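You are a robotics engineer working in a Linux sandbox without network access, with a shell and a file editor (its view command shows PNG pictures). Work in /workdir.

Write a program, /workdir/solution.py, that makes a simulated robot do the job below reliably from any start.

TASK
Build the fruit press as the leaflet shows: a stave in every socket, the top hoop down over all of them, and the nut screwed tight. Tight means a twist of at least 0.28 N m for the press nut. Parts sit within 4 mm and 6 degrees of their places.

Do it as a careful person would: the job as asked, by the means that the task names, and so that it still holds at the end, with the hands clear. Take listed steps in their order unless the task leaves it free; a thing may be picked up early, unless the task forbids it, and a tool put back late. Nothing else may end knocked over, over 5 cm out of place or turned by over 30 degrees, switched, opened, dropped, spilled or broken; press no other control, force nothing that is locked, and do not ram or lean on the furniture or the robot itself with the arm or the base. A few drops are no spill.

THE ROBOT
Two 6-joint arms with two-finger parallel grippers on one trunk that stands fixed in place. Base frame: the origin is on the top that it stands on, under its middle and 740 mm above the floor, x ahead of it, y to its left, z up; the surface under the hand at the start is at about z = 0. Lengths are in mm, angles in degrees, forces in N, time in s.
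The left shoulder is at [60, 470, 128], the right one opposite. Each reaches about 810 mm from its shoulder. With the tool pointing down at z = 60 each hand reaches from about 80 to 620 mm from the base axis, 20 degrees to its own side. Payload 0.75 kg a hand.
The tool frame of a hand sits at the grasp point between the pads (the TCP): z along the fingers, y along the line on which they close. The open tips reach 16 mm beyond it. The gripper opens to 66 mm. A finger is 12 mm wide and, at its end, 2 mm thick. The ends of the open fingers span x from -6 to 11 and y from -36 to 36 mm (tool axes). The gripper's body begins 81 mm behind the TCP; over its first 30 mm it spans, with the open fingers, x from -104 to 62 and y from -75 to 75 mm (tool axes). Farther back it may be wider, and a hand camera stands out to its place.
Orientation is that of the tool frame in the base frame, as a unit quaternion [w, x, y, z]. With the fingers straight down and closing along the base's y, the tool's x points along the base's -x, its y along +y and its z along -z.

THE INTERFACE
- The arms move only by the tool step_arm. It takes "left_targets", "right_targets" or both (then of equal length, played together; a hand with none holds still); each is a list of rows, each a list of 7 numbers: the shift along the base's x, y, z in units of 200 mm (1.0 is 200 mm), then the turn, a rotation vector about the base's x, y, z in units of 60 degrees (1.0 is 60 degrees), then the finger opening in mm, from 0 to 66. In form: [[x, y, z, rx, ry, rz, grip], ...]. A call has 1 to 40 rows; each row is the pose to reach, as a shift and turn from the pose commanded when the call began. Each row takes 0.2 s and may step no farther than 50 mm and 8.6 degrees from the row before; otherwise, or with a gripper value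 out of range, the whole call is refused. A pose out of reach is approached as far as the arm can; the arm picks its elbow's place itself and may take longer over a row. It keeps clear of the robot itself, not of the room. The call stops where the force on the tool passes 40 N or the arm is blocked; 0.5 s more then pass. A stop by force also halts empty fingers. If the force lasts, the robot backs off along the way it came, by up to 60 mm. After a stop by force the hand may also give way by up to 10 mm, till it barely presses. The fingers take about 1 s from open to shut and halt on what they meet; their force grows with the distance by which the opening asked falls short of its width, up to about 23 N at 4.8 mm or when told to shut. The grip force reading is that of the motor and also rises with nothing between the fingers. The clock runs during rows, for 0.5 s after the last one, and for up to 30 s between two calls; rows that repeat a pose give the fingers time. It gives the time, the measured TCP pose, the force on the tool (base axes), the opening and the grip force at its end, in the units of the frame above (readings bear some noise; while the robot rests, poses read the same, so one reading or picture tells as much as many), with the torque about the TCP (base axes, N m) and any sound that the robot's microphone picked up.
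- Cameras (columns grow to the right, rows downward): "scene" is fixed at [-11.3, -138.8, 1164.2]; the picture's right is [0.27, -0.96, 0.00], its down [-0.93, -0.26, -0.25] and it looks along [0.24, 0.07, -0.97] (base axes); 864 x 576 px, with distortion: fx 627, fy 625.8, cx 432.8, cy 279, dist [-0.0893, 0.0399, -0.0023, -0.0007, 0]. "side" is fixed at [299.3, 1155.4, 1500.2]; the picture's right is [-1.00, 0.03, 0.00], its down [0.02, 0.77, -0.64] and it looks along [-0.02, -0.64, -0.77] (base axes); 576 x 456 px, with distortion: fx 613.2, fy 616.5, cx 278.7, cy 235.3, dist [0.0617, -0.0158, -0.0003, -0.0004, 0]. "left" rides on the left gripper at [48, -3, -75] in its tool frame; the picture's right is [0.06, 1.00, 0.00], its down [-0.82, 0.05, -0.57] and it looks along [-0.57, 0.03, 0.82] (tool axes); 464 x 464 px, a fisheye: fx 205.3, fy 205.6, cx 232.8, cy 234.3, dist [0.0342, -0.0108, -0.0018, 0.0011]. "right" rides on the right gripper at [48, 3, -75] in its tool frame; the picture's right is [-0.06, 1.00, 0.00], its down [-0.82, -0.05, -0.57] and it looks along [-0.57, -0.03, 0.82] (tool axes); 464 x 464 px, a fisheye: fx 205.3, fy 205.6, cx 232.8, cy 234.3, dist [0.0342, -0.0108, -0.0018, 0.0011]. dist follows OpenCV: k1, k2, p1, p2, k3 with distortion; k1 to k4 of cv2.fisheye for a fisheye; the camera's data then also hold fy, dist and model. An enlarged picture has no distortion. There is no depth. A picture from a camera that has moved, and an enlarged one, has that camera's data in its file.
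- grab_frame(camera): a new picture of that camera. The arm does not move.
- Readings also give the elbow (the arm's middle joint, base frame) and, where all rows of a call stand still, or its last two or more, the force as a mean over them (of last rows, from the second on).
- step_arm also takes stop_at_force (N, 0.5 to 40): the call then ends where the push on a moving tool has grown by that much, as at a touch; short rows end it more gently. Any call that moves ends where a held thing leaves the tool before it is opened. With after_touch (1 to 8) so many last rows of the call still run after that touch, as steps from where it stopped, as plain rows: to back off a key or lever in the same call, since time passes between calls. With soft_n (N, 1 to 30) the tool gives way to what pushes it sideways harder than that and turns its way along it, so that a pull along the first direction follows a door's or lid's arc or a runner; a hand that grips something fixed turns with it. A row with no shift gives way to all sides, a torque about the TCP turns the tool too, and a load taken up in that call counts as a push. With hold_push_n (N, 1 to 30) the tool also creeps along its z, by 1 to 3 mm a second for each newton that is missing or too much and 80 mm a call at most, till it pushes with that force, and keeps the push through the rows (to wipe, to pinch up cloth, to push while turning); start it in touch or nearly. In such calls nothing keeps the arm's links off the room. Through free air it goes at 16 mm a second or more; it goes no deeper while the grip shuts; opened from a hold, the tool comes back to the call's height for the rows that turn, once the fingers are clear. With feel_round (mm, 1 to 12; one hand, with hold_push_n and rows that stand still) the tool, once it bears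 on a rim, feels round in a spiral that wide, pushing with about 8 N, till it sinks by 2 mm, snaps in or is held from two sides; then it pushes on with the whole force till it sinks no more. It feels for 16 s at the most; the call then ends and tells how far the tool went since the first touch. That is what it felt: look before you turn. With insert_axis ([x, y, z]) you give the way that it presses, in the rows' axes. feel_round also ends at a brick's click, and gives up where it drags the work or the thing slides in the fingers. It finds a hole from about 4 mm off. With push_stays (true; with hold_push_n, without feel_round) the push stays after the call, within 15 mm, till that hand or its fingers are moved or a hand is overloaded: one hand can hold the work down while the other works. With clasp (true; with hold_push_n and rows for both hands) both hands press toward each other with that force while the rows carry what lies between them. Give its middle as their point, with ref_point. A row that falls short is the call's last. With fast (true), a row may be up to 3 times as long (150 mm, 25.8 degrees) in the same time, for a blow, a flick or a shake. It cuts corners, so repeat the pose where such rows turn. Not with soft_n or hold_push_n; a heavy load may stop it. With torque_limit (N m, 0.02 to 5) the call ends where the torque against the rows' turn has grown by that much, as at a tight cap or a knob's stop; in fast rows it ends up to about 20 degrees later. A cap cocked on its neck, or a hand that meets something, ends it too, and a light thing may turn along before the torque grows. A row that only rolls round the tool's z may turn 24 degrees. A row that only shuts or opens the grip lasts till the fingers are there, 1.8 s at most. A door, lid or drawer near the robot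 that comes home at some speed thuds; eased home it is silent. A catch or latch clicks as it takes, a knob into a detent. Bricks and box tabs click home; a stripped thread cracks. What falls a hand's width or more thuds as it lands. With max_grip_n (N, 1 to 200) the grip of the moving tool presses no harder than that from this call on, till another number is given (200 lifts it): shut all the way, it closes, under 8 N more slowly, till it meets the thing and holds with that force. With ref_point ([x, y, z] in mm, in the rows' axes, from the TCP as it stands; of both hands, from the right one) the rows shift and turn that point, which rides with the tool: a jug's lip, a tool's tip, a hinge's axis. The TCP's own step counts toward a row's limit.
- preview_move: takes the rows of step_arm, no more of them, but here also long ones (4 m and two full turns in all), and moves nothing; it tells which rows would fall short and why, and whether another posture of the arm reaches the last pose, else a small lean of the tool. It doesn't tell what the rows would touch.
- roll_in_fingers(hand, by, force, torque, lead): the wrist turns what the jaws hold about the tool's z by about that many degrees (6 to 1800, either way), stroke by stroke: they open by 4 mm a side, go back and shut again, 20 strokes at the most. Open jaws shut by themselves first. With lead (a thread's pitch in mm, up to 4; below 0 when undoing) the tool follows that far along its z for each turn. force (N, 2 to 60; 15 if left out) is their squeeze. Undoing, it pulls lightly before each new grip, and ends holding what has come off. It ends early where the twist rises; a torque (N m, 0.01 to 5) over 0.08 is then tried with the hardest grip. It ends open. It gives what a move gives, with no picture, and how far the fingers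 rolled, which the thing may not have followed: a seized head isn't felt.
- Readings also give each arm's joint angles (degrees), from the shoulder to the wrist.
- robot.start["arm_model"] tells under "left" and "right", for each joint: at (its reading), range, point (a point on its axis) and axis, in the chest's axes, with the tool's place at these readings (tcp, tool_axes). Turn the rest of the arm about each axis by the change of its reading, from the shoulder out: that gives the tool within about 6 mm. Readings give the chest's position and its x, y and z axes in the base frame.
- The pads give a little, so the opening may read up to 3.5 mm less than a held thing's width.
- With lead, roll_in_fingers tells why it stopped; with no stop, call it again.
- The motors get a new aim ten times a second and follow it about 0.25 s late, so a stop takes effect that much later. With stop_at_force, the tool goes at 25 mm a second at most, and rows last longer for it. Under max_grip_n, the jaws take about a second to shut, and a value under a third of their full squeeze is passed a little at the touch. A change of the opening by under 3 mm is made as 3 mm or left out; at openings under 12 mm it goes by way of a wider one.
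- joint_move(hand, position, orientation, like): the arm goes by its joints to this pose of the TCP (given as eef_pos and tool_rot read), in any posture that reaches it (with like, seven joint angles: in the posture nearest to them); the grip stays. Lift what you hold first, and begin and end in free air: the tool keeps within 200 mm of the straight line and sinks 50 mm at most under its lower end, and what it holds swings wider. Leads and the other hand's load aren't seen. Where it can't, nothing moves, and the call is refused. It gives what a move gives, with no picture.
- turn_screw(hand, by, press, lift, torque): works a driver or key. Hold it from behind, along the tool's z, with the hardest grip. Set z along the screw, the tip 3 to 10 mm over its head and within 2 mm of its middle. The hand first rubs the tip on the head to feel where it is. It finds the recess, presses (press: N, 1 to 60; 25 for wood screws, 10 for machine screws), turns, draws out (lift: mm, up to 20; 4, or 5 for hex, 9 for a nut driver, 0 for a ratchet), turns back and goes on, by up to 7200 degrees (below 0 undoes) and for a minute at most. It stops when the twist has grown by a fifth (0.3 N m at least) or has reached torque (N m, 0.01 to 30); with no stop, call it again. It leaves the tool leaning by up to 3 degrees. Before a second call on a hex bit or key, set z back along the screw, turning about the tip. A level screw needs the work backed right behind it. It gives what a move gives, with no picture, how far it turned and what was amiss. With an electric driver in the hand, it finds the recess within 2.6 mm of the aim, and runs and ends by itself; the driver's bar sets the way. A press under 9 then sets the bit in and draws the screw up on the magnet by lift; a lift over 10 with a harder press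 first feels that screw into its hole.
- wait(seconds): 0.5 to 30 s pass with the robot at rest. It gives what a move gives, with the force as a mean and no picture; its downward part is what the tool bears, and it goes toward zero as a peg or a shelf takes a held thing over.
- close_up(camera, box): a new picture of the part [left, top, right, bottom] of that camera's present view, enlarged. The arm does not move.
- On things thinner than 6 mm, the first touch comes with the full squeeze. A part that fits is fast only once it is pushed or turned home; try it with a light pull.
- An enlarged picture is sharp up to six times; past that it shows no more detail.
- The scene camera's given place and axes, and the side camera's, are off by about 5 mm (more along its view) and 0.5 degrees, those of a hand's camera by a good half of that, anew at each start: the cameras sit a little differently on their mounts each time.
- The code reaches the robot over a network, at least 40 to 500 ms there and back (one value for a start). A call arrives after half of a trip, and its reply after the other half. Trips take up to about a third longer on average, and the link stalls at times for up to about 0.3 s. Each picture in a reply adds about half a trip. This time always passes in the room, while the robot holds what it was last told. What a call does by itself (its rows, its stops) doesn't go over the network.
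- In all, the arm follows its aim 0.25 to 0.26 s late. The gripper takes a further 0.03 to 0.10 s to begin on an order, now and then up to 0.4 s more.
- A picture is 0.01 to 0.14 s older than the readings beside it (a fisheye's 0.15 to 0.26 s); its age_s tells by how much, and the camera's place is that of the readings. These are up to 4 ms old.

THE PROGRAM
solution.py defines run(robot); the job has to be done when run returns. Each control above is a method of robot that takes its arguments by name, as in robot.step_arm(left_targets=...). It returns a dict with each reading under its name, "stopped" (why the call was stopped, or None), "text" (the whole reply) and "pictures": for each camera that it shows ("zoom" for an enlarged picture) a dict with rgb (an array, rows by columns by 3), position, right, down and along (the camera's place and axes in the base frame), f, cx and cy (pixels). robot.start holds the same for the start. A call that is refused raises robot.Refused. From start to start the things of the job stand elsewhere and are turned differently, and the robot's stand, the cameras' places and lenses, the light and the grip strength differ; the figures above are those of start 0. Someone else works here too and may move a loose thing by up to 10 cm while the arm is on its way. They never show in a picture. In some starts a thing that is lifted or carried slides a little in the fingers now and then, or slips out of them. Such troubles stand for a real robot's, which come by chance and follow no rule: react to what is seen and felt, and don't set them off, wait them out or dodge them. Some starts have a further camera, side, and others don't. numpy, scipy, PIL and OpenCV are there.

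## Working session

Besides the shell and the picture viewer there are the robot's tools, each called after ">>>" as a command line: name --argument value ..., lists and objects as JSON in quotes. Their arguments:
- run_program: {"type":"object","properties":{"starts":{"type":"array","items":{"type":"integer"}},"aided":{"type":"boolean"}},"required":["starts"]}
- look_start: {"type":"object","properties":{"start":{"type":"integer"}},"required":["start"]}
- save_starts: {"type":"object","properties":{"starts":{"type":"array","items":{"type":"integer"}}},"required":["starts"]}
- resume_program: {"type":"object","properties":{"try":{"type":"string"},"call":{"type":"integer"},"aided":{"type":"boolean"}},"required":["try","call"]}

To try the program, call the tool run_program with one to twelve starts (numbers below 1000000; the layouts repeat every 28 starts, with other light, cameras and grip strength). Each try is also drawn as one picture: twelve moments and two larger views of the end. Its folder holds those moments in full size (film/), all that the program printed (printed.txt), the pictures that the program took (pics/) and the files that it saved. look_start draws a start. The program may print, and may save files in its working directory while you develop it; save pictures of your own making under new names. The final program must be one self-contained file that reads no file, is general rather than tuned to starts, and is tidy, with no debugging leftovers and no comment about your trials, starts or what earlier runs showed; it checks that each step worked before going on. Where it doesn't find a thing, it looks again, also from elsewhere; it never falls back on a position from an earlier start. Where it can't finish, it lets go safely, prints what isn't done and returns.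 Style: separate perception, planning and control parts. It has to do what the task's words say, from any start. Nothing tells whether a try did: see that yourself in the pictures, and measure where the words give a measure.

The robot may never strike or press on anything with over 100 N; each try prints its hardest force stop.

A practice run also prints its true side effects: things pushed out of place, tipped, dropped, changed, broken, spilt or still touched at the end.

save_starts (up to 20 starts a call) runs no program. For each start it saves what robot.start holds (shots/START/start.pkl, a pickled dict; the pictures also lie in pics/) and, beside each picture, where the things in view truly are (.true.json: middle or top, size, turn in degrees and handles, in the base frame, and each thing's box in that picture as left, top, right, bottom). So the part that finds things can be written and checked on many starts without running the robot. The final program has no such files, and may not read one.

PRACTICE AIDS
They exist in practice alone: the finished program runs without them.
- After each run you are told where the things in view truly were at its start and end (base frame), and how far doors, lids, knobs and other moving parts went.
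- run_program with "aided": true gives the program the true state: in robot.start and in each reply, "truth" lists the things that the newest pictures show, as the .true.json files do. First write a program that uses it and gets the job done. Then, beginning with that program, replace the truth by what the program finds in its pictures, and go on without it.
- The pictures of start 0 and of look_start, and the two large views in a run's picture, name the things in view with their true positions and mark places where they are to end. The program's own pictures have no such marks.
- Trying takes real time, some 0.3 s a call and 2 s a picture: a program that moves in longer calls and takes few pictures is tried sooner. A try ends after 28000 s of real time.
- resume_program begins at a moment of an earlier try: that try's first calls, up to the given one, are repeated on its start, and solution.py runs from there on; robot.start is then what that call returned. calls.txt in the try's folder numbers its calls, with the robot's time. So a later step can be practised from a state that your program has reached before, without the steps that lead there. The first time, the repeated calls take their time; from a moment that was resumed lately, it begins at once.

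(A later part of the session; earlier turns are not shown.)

```bash
cd /workdir; cat > dev/brief.sh <<'EOF'
#!/bin/bash
grep -v '^  slide\|^  grip\|^  trim\|^  go \|^    #\|see_load\|^  stroke\|see_nut' /workdir/runs/$(printf %03d $1)_start${2:-*}/log.txt | tr -s ' ' | cut -c1-190
EOF
chmod +x dev/brief.sh; dev/brief.sh 19
```

```text
CHECKPOINT call 92
MOVE lower hoop left grasp 8 cost 5.2 drop 5 from [473.4 503.9 0. ] to [ 0. 0. 62.] (2.7s)
INJECT drop lower hoop l [172.9 323.8 214.2] lean 3.6 w3.4 c104 t237 [485.8 356.4 214.2]
SETBACK injected drop c105 insert/hover/travel/go/follow
CHECKPOINT call 115
 #9 suspects lower hoop at [473.9 277.2 226.9] [([484, 354, 9], 180, 2)] 4.8s
 #12 SECOND lower hoop True sup 0.98 n514 col 1.00 at [486.6 359. 12.8] lean 0
MOVE lower hoop left grasp 3 cost 5.8 drop 5 from [486.6 359. 2.8] to [ 0. 0. 62.] (3.2s)
 peck=True l [-0.2 0.5 64.1] lean 0.0 w2.9 c141 t304 +3 
 MISFIT lower hoop 0.35 [-0.1 -0.1 0. 0.7 1.2 -0.2]
CHECKPOINT call 145
MOVE stave left grasp 9 cost 2.5 drop 0 from [479. 249.9 6. ] to [ 46.6 -33.9 40. ] (1.2s)
INJECT drop stave l [168.7 224.3 58.4] lean 0.6 w26.9 c158 t333 [481.7 256.9 58.4]
SETBACK injected drop c159 insert/hover/travel/go/follow
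CHECKPOINT call 169
 #29 suspects stave at [481.1 256. 165.2] [([483, 250, 60], 5, 1), ([459, 243, 30], 126, 5), ([418, 140, 49], 93, 4), ([358, 138, 78], 24, 2)] 15.7s
 #36 SECOND stave True sup 0.93 n182 col 1.00 at [487.9 254.3 61.9] lean 5
MOVE stave left grasp 10 cost 4.3 drop 2.5 from [483.3 254.7 7.1] to [ 46.6 -33.9 40. ] (1.5s)
 peck=True l [ 46.2 -32.4 50.3] lean 1.0 w27.1 c206 t416 +7 
 MISFIT stave 0.28 [-0.1 -0.3 0.5 1.3 0.3 0.4]
CHECKPOINT call 210
MOVE stave right grasp 7 cost 5.7 drop 0 from [284.2 161.4 6. ] to [ 17.8 -54.8 40. ] (1.3s)
INJECT drop stave r [-19.2 117.5 246.3] lean 12.1 w9.1 c227 t464 [293.9 150. 246.3]
SETBACK injected drop c228 insert/hover/travel/go/follow
CHECKPOINT call 238
 #55 suspects stave at [298.2 103.2 291.7] [([178, 255, 9], 91, 1), ([138, 214, 70], 151, 4)] 13.7s
 #61 SECOND stave True sup 0.87 n237 col 1.00 at [182.8 260.3 9.2] lean 90
MOVE stave left grasp 13 cost 7.1 drop 0 RELAY from [136.4 230.8 8.8] to [-57.6 0. 40. ] (2.3s)
 peck=True l [-58. 0.5 49.9] lean 0.9 w26.9 c271 t551 +7 
CHECKPOINT call 275
MOVE stave right grasp 4 cost 2.2 drop 0 from [253.9 32. 40.6] to [ 17.8 -54.8 40. ] (1.4s)
 peck=True r [ 17.3 -55.1 50. ] lean 1.2 w9.1 c292 t600 +2 
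 MISFIT stave 0.45 [ -0.6 2.6 -179.3 0.3 3.3 0.5]
CHECKPOINT call 296
MOVE stave left grasp 4 cost 2.3 drop 0 from [334.3 156.7 5.5] to [57.6 0. 40. ] (1.1s)
INJECT drop stave l [ 20.6 134.2 115.9] lean 2.1 w9.1 c309 t635 [333.7 166.6 115.9]
SETBACK injected drop c310 insert/hover/travel/go/follow
CHECKPOINT call 320
 #84 suspects stave at [334.1 163.9 230. ] [([330, 157, 59], 1, 1), ([457, 135, 73], 179, 2), ([408, 128, 80], 78, 5), ([359, 138, 74], 22, 5), ([347, 265, 43], 89, 2)] 14.6s
 #91 SECOND stave True sup 0.94 n200 col 1.00 at [333.2 160.3 63.5] lean 0
MOVE stave left grasp 5 cost 3.2 drop 0 from [378.8 154.9 8.4] to [57.6 0. 40. ] (1.1s)
INJECT drop stave l [ 71.9 86.6 175.1] lean 1.3 w9.1 c344 t698 [385. 119.1 175.1]
SETBACK injected drop c345 insert/hover/travel/go/follow
CHECKPOINT call 355
 #102 suspects stave at [372. 30.8 227.2] [([424, 149, 53], 176, 5), ([403, 134, 69], 24, 5), ([339, 152, 45], 106, 5), ([296, 4, 131], 79, 5)] 18.8s
 #109 SECOND stave True sup 0.84 n184 col 0.79 at [418. 139.9 67.1] lean 177
MOVE stave left grasp 4 cost 4.9 drop 0 from [416.8 137.7 12.1] to [57.6 0. 40. ] (0.1s)
SETBACK the stave is not seen where it should be c372 advance/take/approach/close_in/locate
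CHECKPOINT call 380
 #118 suspects stave at [418. 139.9 67.1] [([395, 186, 45], 90, 1), ([416, 143, 65], 1, 1), ([314, 122, 146], 101, 5), ([341, 113, 199], 152, 4)] 15.9s
 #124 SECOND stave True sup 0.90 n185 col 0.64 at [399.7 190.7 47.9] lean 90
MOVE stave left grasp 140 cost 4.9 drop 0 RELAY from [387.9 137. 47.7] to [ 72.2 447.5 14. ] (2.4s)
CHECKPOINT call 405
MOVE stave left grasp 8 cost 9.1 drop 0 from [497.2 480. 18.2] to [57.6 0. 40. ] (0.0s)
 peck=False l [57.4 0.4 56.7] lean 0.4 w9.1 c427 t874 +7 
 peck=True l [61.8 -1.2 54.6] lean 0.3 w9.1 c432 t881 +3 
 MISFIT stave 0.23 [-0.3 0.7 0.7 0.1 0.2 1. ]
CHECKPOINT call 436
MOVE stave left grasp 3 cost 1.9 drop 0 from [333.3 160.6 8. ] to [46.6 33.9 40. ] (0.7s)
 peck=False l [47.2 32.6 63.9] lean 0.2 w9.1 c455 t924 +3 
 peck=False l [49.9 33.2 62.8] lean 0.3 w9.1 c464 t935 +7 
 peck=False l [45.4 35.9 62.3] lean 0.1 w9.1 c471 t945 +5 
 peck=False l [47.2 30.9 62.6] lean 0.5 w9.1 c477 t953 +4 
 peck=True l [47. 35.2 49. ] lean 1.0 w9.1 c490 t974 +7 
 MISFIT stave 0.42 [-1. 0.1 -0.1 1. -2.2 1.2]
CHECKPOINT call 494
MOVE stave left grasp 3 cost 1.9 drop 0 from [304.3 278.3 8.1] to [17.8 54.8 40. ] (0.7s)
INJECT drop stave l [ 1.4 234.7 179.5] lean 1.0 w9.1 c506 t1003 [314.4 267.2 179.5]
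SETBACK injected drop c507 insert/hover/travel/go/follow
CHECKPOINT call 517
 #159 suspects stave at [329.2 221.4 244.4] [([317, 272, 63], 178, 1), ([421, 132, 68], 141, 3), ([376, 226, 123], 38, 1)] 14.2s
 #165 SECOND stave True sup 0.94 n247 col 1.00 at [314.6 265.1 89. ] lean 179
MOVE stave left grasp 2 cost 3.6 drop 0 from [314.7 264.2 34. ] to [17.8 54.8 40. ] (0.1s)
 peck=True l [17.1 56.6 48.6] lean 1.2 w9.1 c545 t1075 +3 
 MISFIT stave 0.47 [0.2 0.1 0.2 0.7 0.6 2.1]
CHECKPOINT call 549
MOVE stave left grasp 6 cost 4.7 drop 0 from [424.2 148.2 8.1] to [-17.8 -54.8 40. ] (0.7s)
INJECT drop stave l [104.6 106.3 244.2] lean 2.7 w9.1 c561 t1109 [417.7 138.9 244.2]
SETBACK injected drop c562 insert/hover/travel/go/follow
CHECKPOINT call 572
 #182 suspects stave at [394.8 103.2 286.1] [([454, 208, 8], 76, 5), ([383, 166, 148], 159, 3)] 17.2s
 #188 SECOND stave False sup 0.46 n125 col 0.44 at [437.6 191.3 45.2] lean 38
 #189 SECOND stave False sup 0.55 n146 col 0.07 at [399.7 189.3 75.8] lean 162
 #190 candidates stave [(726, -417, 6), (381, 185, 80), (329, 237, 140), (450, 164, 82)] 1.5s
 #191 suspects stave at [ 725.7 -417. 0.5] [([566, -266, 51], 156, 4)] 13.5s
 #197 SECOND stave True sup 0.65 n108 col 0.49 at [ 585.2 -256. 17. ] lean 156
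SETBACK no arm can bring the stave to its place c600 fill/persist/advance/next_move/next_move
 #205 suspects stave at [ 585.2 -256. 17. ] [([566, -268, 71], 28, 5), ([576, -227, 195], 27, 1), ([572, -274, 108], 103, 5), ([549, -313, 185], 54, 4)] 14.6s
 #211 SECOND stave True sup 0.64 n129 col 0.37 at [ 572.7 -267.9 63.4] lean 19
CHECKPOINT call 620
MOVE stave right grasp 3 cost 2.9 drop 0 from [ 586. -279.3 11.2] to [-17.8 -54.8 40. ] (0.3s)
SETBACK the stave is not seen where it should be c624 advance/take/approach/close_in/locate
CHECKPOINT call 632
 #220 suspects stave at [ 572.7 -267.9 63.4] [([511, -255, 195], 151, 5), ([546, -369, 187], 54, 2)] 16.6s
 #226 SECOND stave True sup 0.65 n102 col 0.63 at [ 584.9 -282.5 80.6] lean 112
MOVE stave right grasp 3 cost 6.0 drop 0 from [ 630.4 -305.4 60. ] to [-17.8 -54.8 40. ] (0.3s)
SETBACK the stave has moved c647 persist/advance/take/approach/close_in
 #236 suspects stave at [ 629.8 -353.4 60.9] [([573, -263, 48], 154, 5), ([543, -336, 180], 53, 1), ([554, -269, 146], 155, 5)] 17.0s
 #242 SECOND stave True sup 0.62 n115 col 0.25 at [ 576.5 -270.9 34.6] lean 24
CHECKPOINT call 667
MOVE stave right grasp 4 cost 2.9 drop 0 from [ 597.9 -277.9 -15.6] to [-17.8 -54.8 40. ] (0.2s)
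SETBACK the stave has moved c671 persist/advance/take/approach/close_in
 #252 suspects stave at [ 568.1 -269.7 30. ] [([559, -271, 71], 154, 5), ([598, -292, 106], 37, 4), ([542, -265, 158], 67, 5), ([546, -369, 187], 54, 5)] 17.1s
 #258 SECOND stave False sup 0.64 n120 col 0.13 at [ 567.8 -266.6 25.2] lean 9
 #259 SECOND stave True sup 0.78 n80 col 0.50 at [ 618.7 -306.8 80.9] lean 58
CHECKPOINT call 695
SETBACK no arm can bring the stave to its place c695 fill/persist/advance/next_move/next_move
CHECKPOINT call 704
SETBACK no arm can bring the stave to its place c704 fill/persist/advance/next_move/next_move
CHECKPOINT call 712
SETBACK no arm can bring the stave to its place c712 fill/persist/advance/next_move/next_move
CHECKPOINT call 720
SETBACK no arm can bring the stave to its place c720 fill/persist/advance/next_move/next_move
CHECKPOINT call 728
SETBACK no arm can bring the stave to its place c728 fill/persist/advance/next_move/next_move
CHECKPOINT call 736
SETBACK no arm can bring the stave to its place c736 fill/persist/advance/next_move/next_move
CHECKPOINT call 744
SETBACK no arm can bring the stave to its place c744 fill/persist/advance/next_move/next_move
CHECKPOINT call 752
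SETBACK no arm can bring the stave to its place c752 fill/persist/advance/next_move/next_move
CHECKPOINT call 760
SETBACK no arm can bring the stave to its place c760 fill/persist/advance/next_move/next_move
SETBACK the stave could not be fitted c768 run/resumed/build/fill/fill
END calls 768 clock 1410 cpu 453
```

```bash
cd /workdir/dev; OMP_NUM_THREADS=1 python3 dv.py 19 182 183 188 189 197 109 124 259
```

```text
(no output)
```

View /workdir/v/a.png

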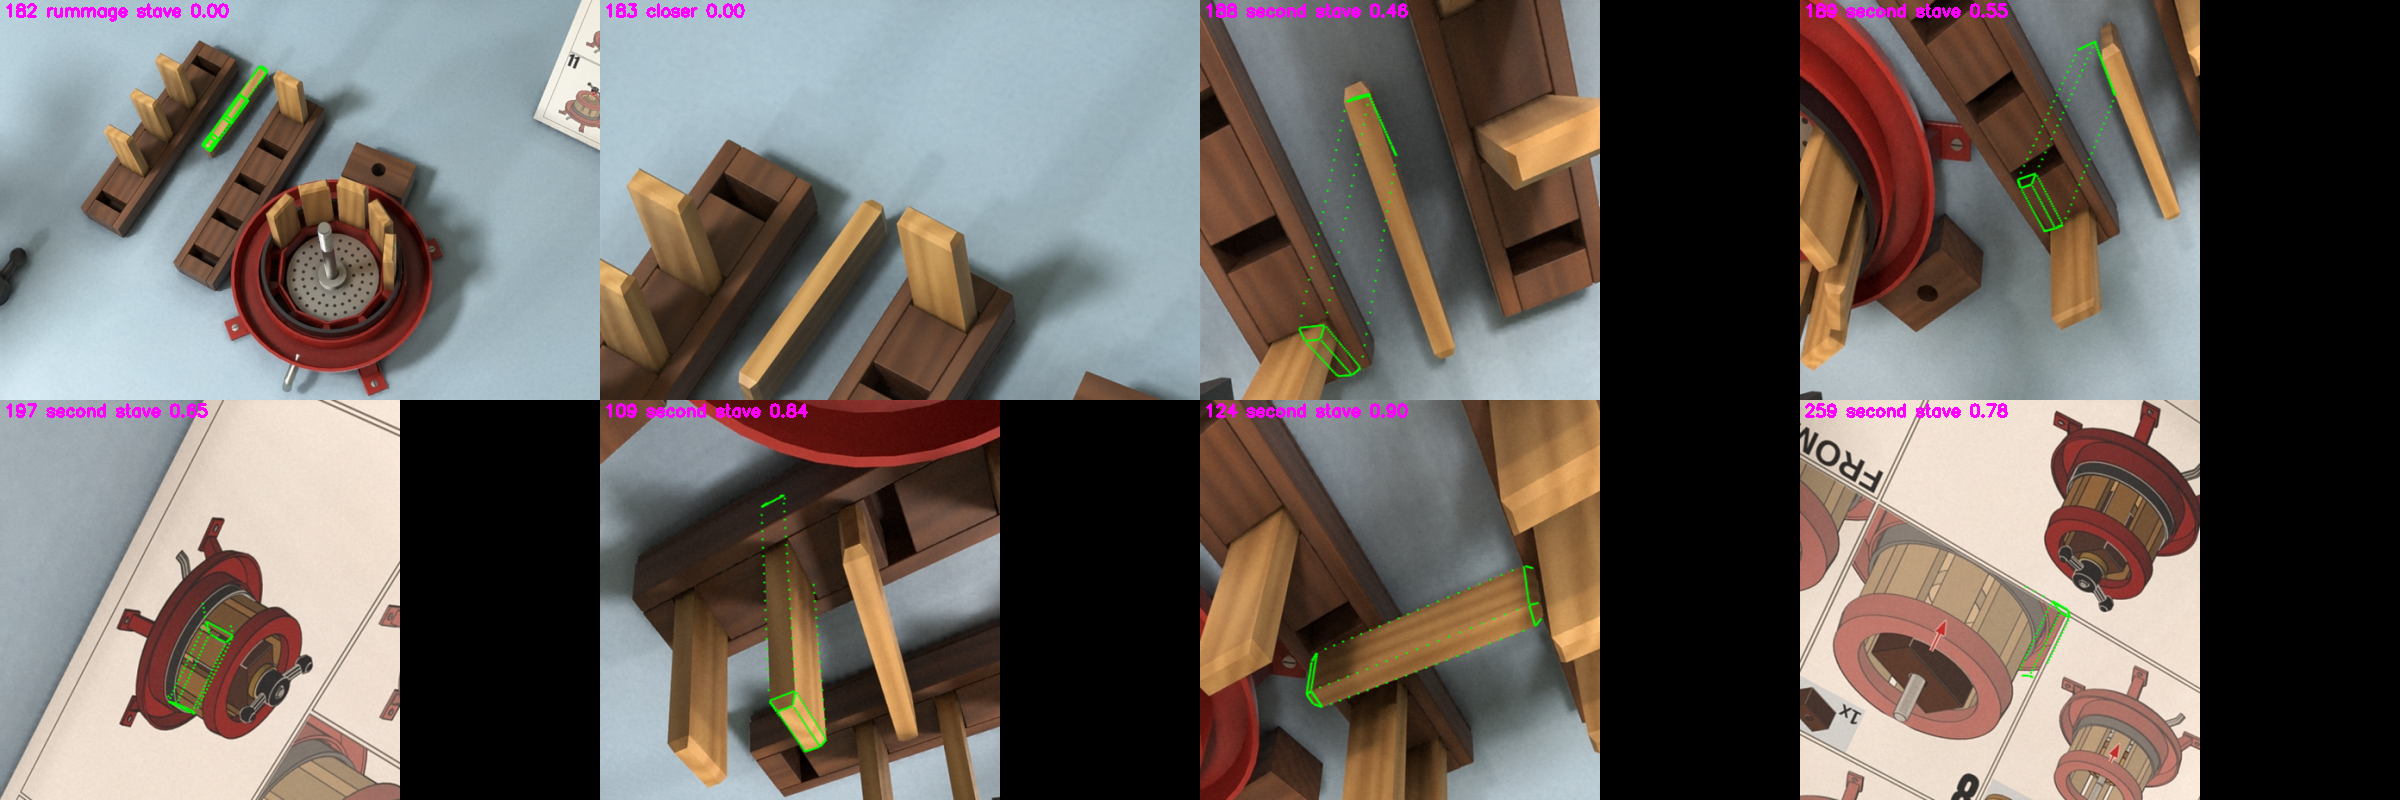

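```bash
cd /workdir; ls -l --time-style=full-iso runs/019_start22/ | awk '{print $7,$9}' | sort | sed -n '1,6p;$p' | cut -c1-60; ls runs/019_start22/pics | sed -n '1,5p;$p'; ls runs/019_start22/pics | wc -l; cat dev/fitgeo.py | head -40; du -sh runs; df -h /workdir | tail -1
```

```text
 
00:00:00.000000000 calls.txt
00:00:00.000000000 film.png
14:52:27.796903996 solution.py
14:54:41.271965749 state_92.pkl
14:55:31.219963506 state_115.pkl
15:20:47.639895405 film
118_zoom.json
118_zoom.png
123_zoom.json
123_zoom.png
126_zoom.json
819_zoom.png
746
import sys; sys.path.insert(0,'/workdir/dev')
import lib; from lib import *; from vis0 import load; from sheet import sheet
np.set_printoptions(precision=2,suppress=True,linewidth=200)
def overlay(view,items,scale=2,gamma=1.0,others=()):
    im=(255*(view.image/255)**gamma).astype(np.uint8); im=cv2.resize(im,None,fx=scale,fy=scale,interpolation=cv2.INTER_CUBIC)
    for shape,T in items:
        _,px,_=visible_edges(view,shape,T,others)
        for p in px: cv2.circle(im,tuple(int(round(c*16)) for c in (p+.5)*scale-.5),16,(0,255,0),-1,cv2.LINE_AA,4)
    return im
def onz(v,px,z):
    d=v.camera[:3,:3]@v.rays(px); return v.eye+d*(z-v.eye[2])/d[2]
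def fitparams(make,p0,views,poses,free,reaches=(12,8,5,3,2,2),common=False,psig=3.0):
    p=dict(p0)
    for reach in reaches:
        sh=make(**p); A=[];b=[];W=[]; n=len(free)+6*len(views)
        for k,(v,T) in enumerate(zip(views,poses)):
            eye=carry(inverse(T),v.eye); E=sh.edges_from(eye); ed,px,nr=visible_edges(v,sh,T)
            idx=[int(np.argmin(norm(E[:,0]-e[0]))) for e in ed]
            pl,st=edge_peaks(v,px,nr,ed[:,2].any(1),reach)
            best=(np.sqrt(st)*np.exp(-.5*(pl/(.7*reach))**2)).argmax(1); r=np.arange(len(ed)); m=pl[r,best]; s=st[r,best]
            J=np.zeros((len(ed),n))
            for i,f in enumerate(free):
                for d in (1e-3,-1e-3):
                    E2=make(**{**p,f:p[f]+d}).edges_from(eye)
                    if len(E2)==len(E): break
                J[:,i]=((v.pixels(carry(T,E2[idx,0]))-px)*nr).sum(1)/d
            for i in range(6): J[:,len(free)+6*k+i]=((v.pixels(carry(nudged(T,np.eye(6)[i]*1e-3,T[:3,3]),ed[:,0]))-px)*nr).sum(1)*1e3
            A.append(J); b.append(m); W.append(np.minimum(s/.08,1))
        A,b,W=map(np.concatenate,(A,b,W)); x=np.zeros(n)
        pr=np.diag(np.r_[[1/psig**2]*len(free),np.tile([.3,.3,.1,.01,.01,.01],len(views))])
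        for it in range(6):
            w=W/(1+((b-A@x)/(reach*.4))**2)**2; H=A.T@(A*w[:,None])+pr; x=np.linalg.solve(H,A.T@(w*b))
        for i,f in enumerate(free): p[f]+=x[i]
        poses=[nudged(T,x[len(free)+6*k:][:6],T[:3,3]) for k,T in enumerate(poses)]
    print({k:round(float(v),2) for k,v in p.items()},'sd',np.sqrt(np.diag(np.linalg.inv(H)))[:len(free)]*.4,'agree %.2f'%((np.abs(b-A@x)<1)&(W>.3)).mean())
    for T in poses: print('   ',T[:3,3],turn_of(T))
    return p,poses
1.6G	runs
/dev/vda        252G  4.0G   78G   5% /
```

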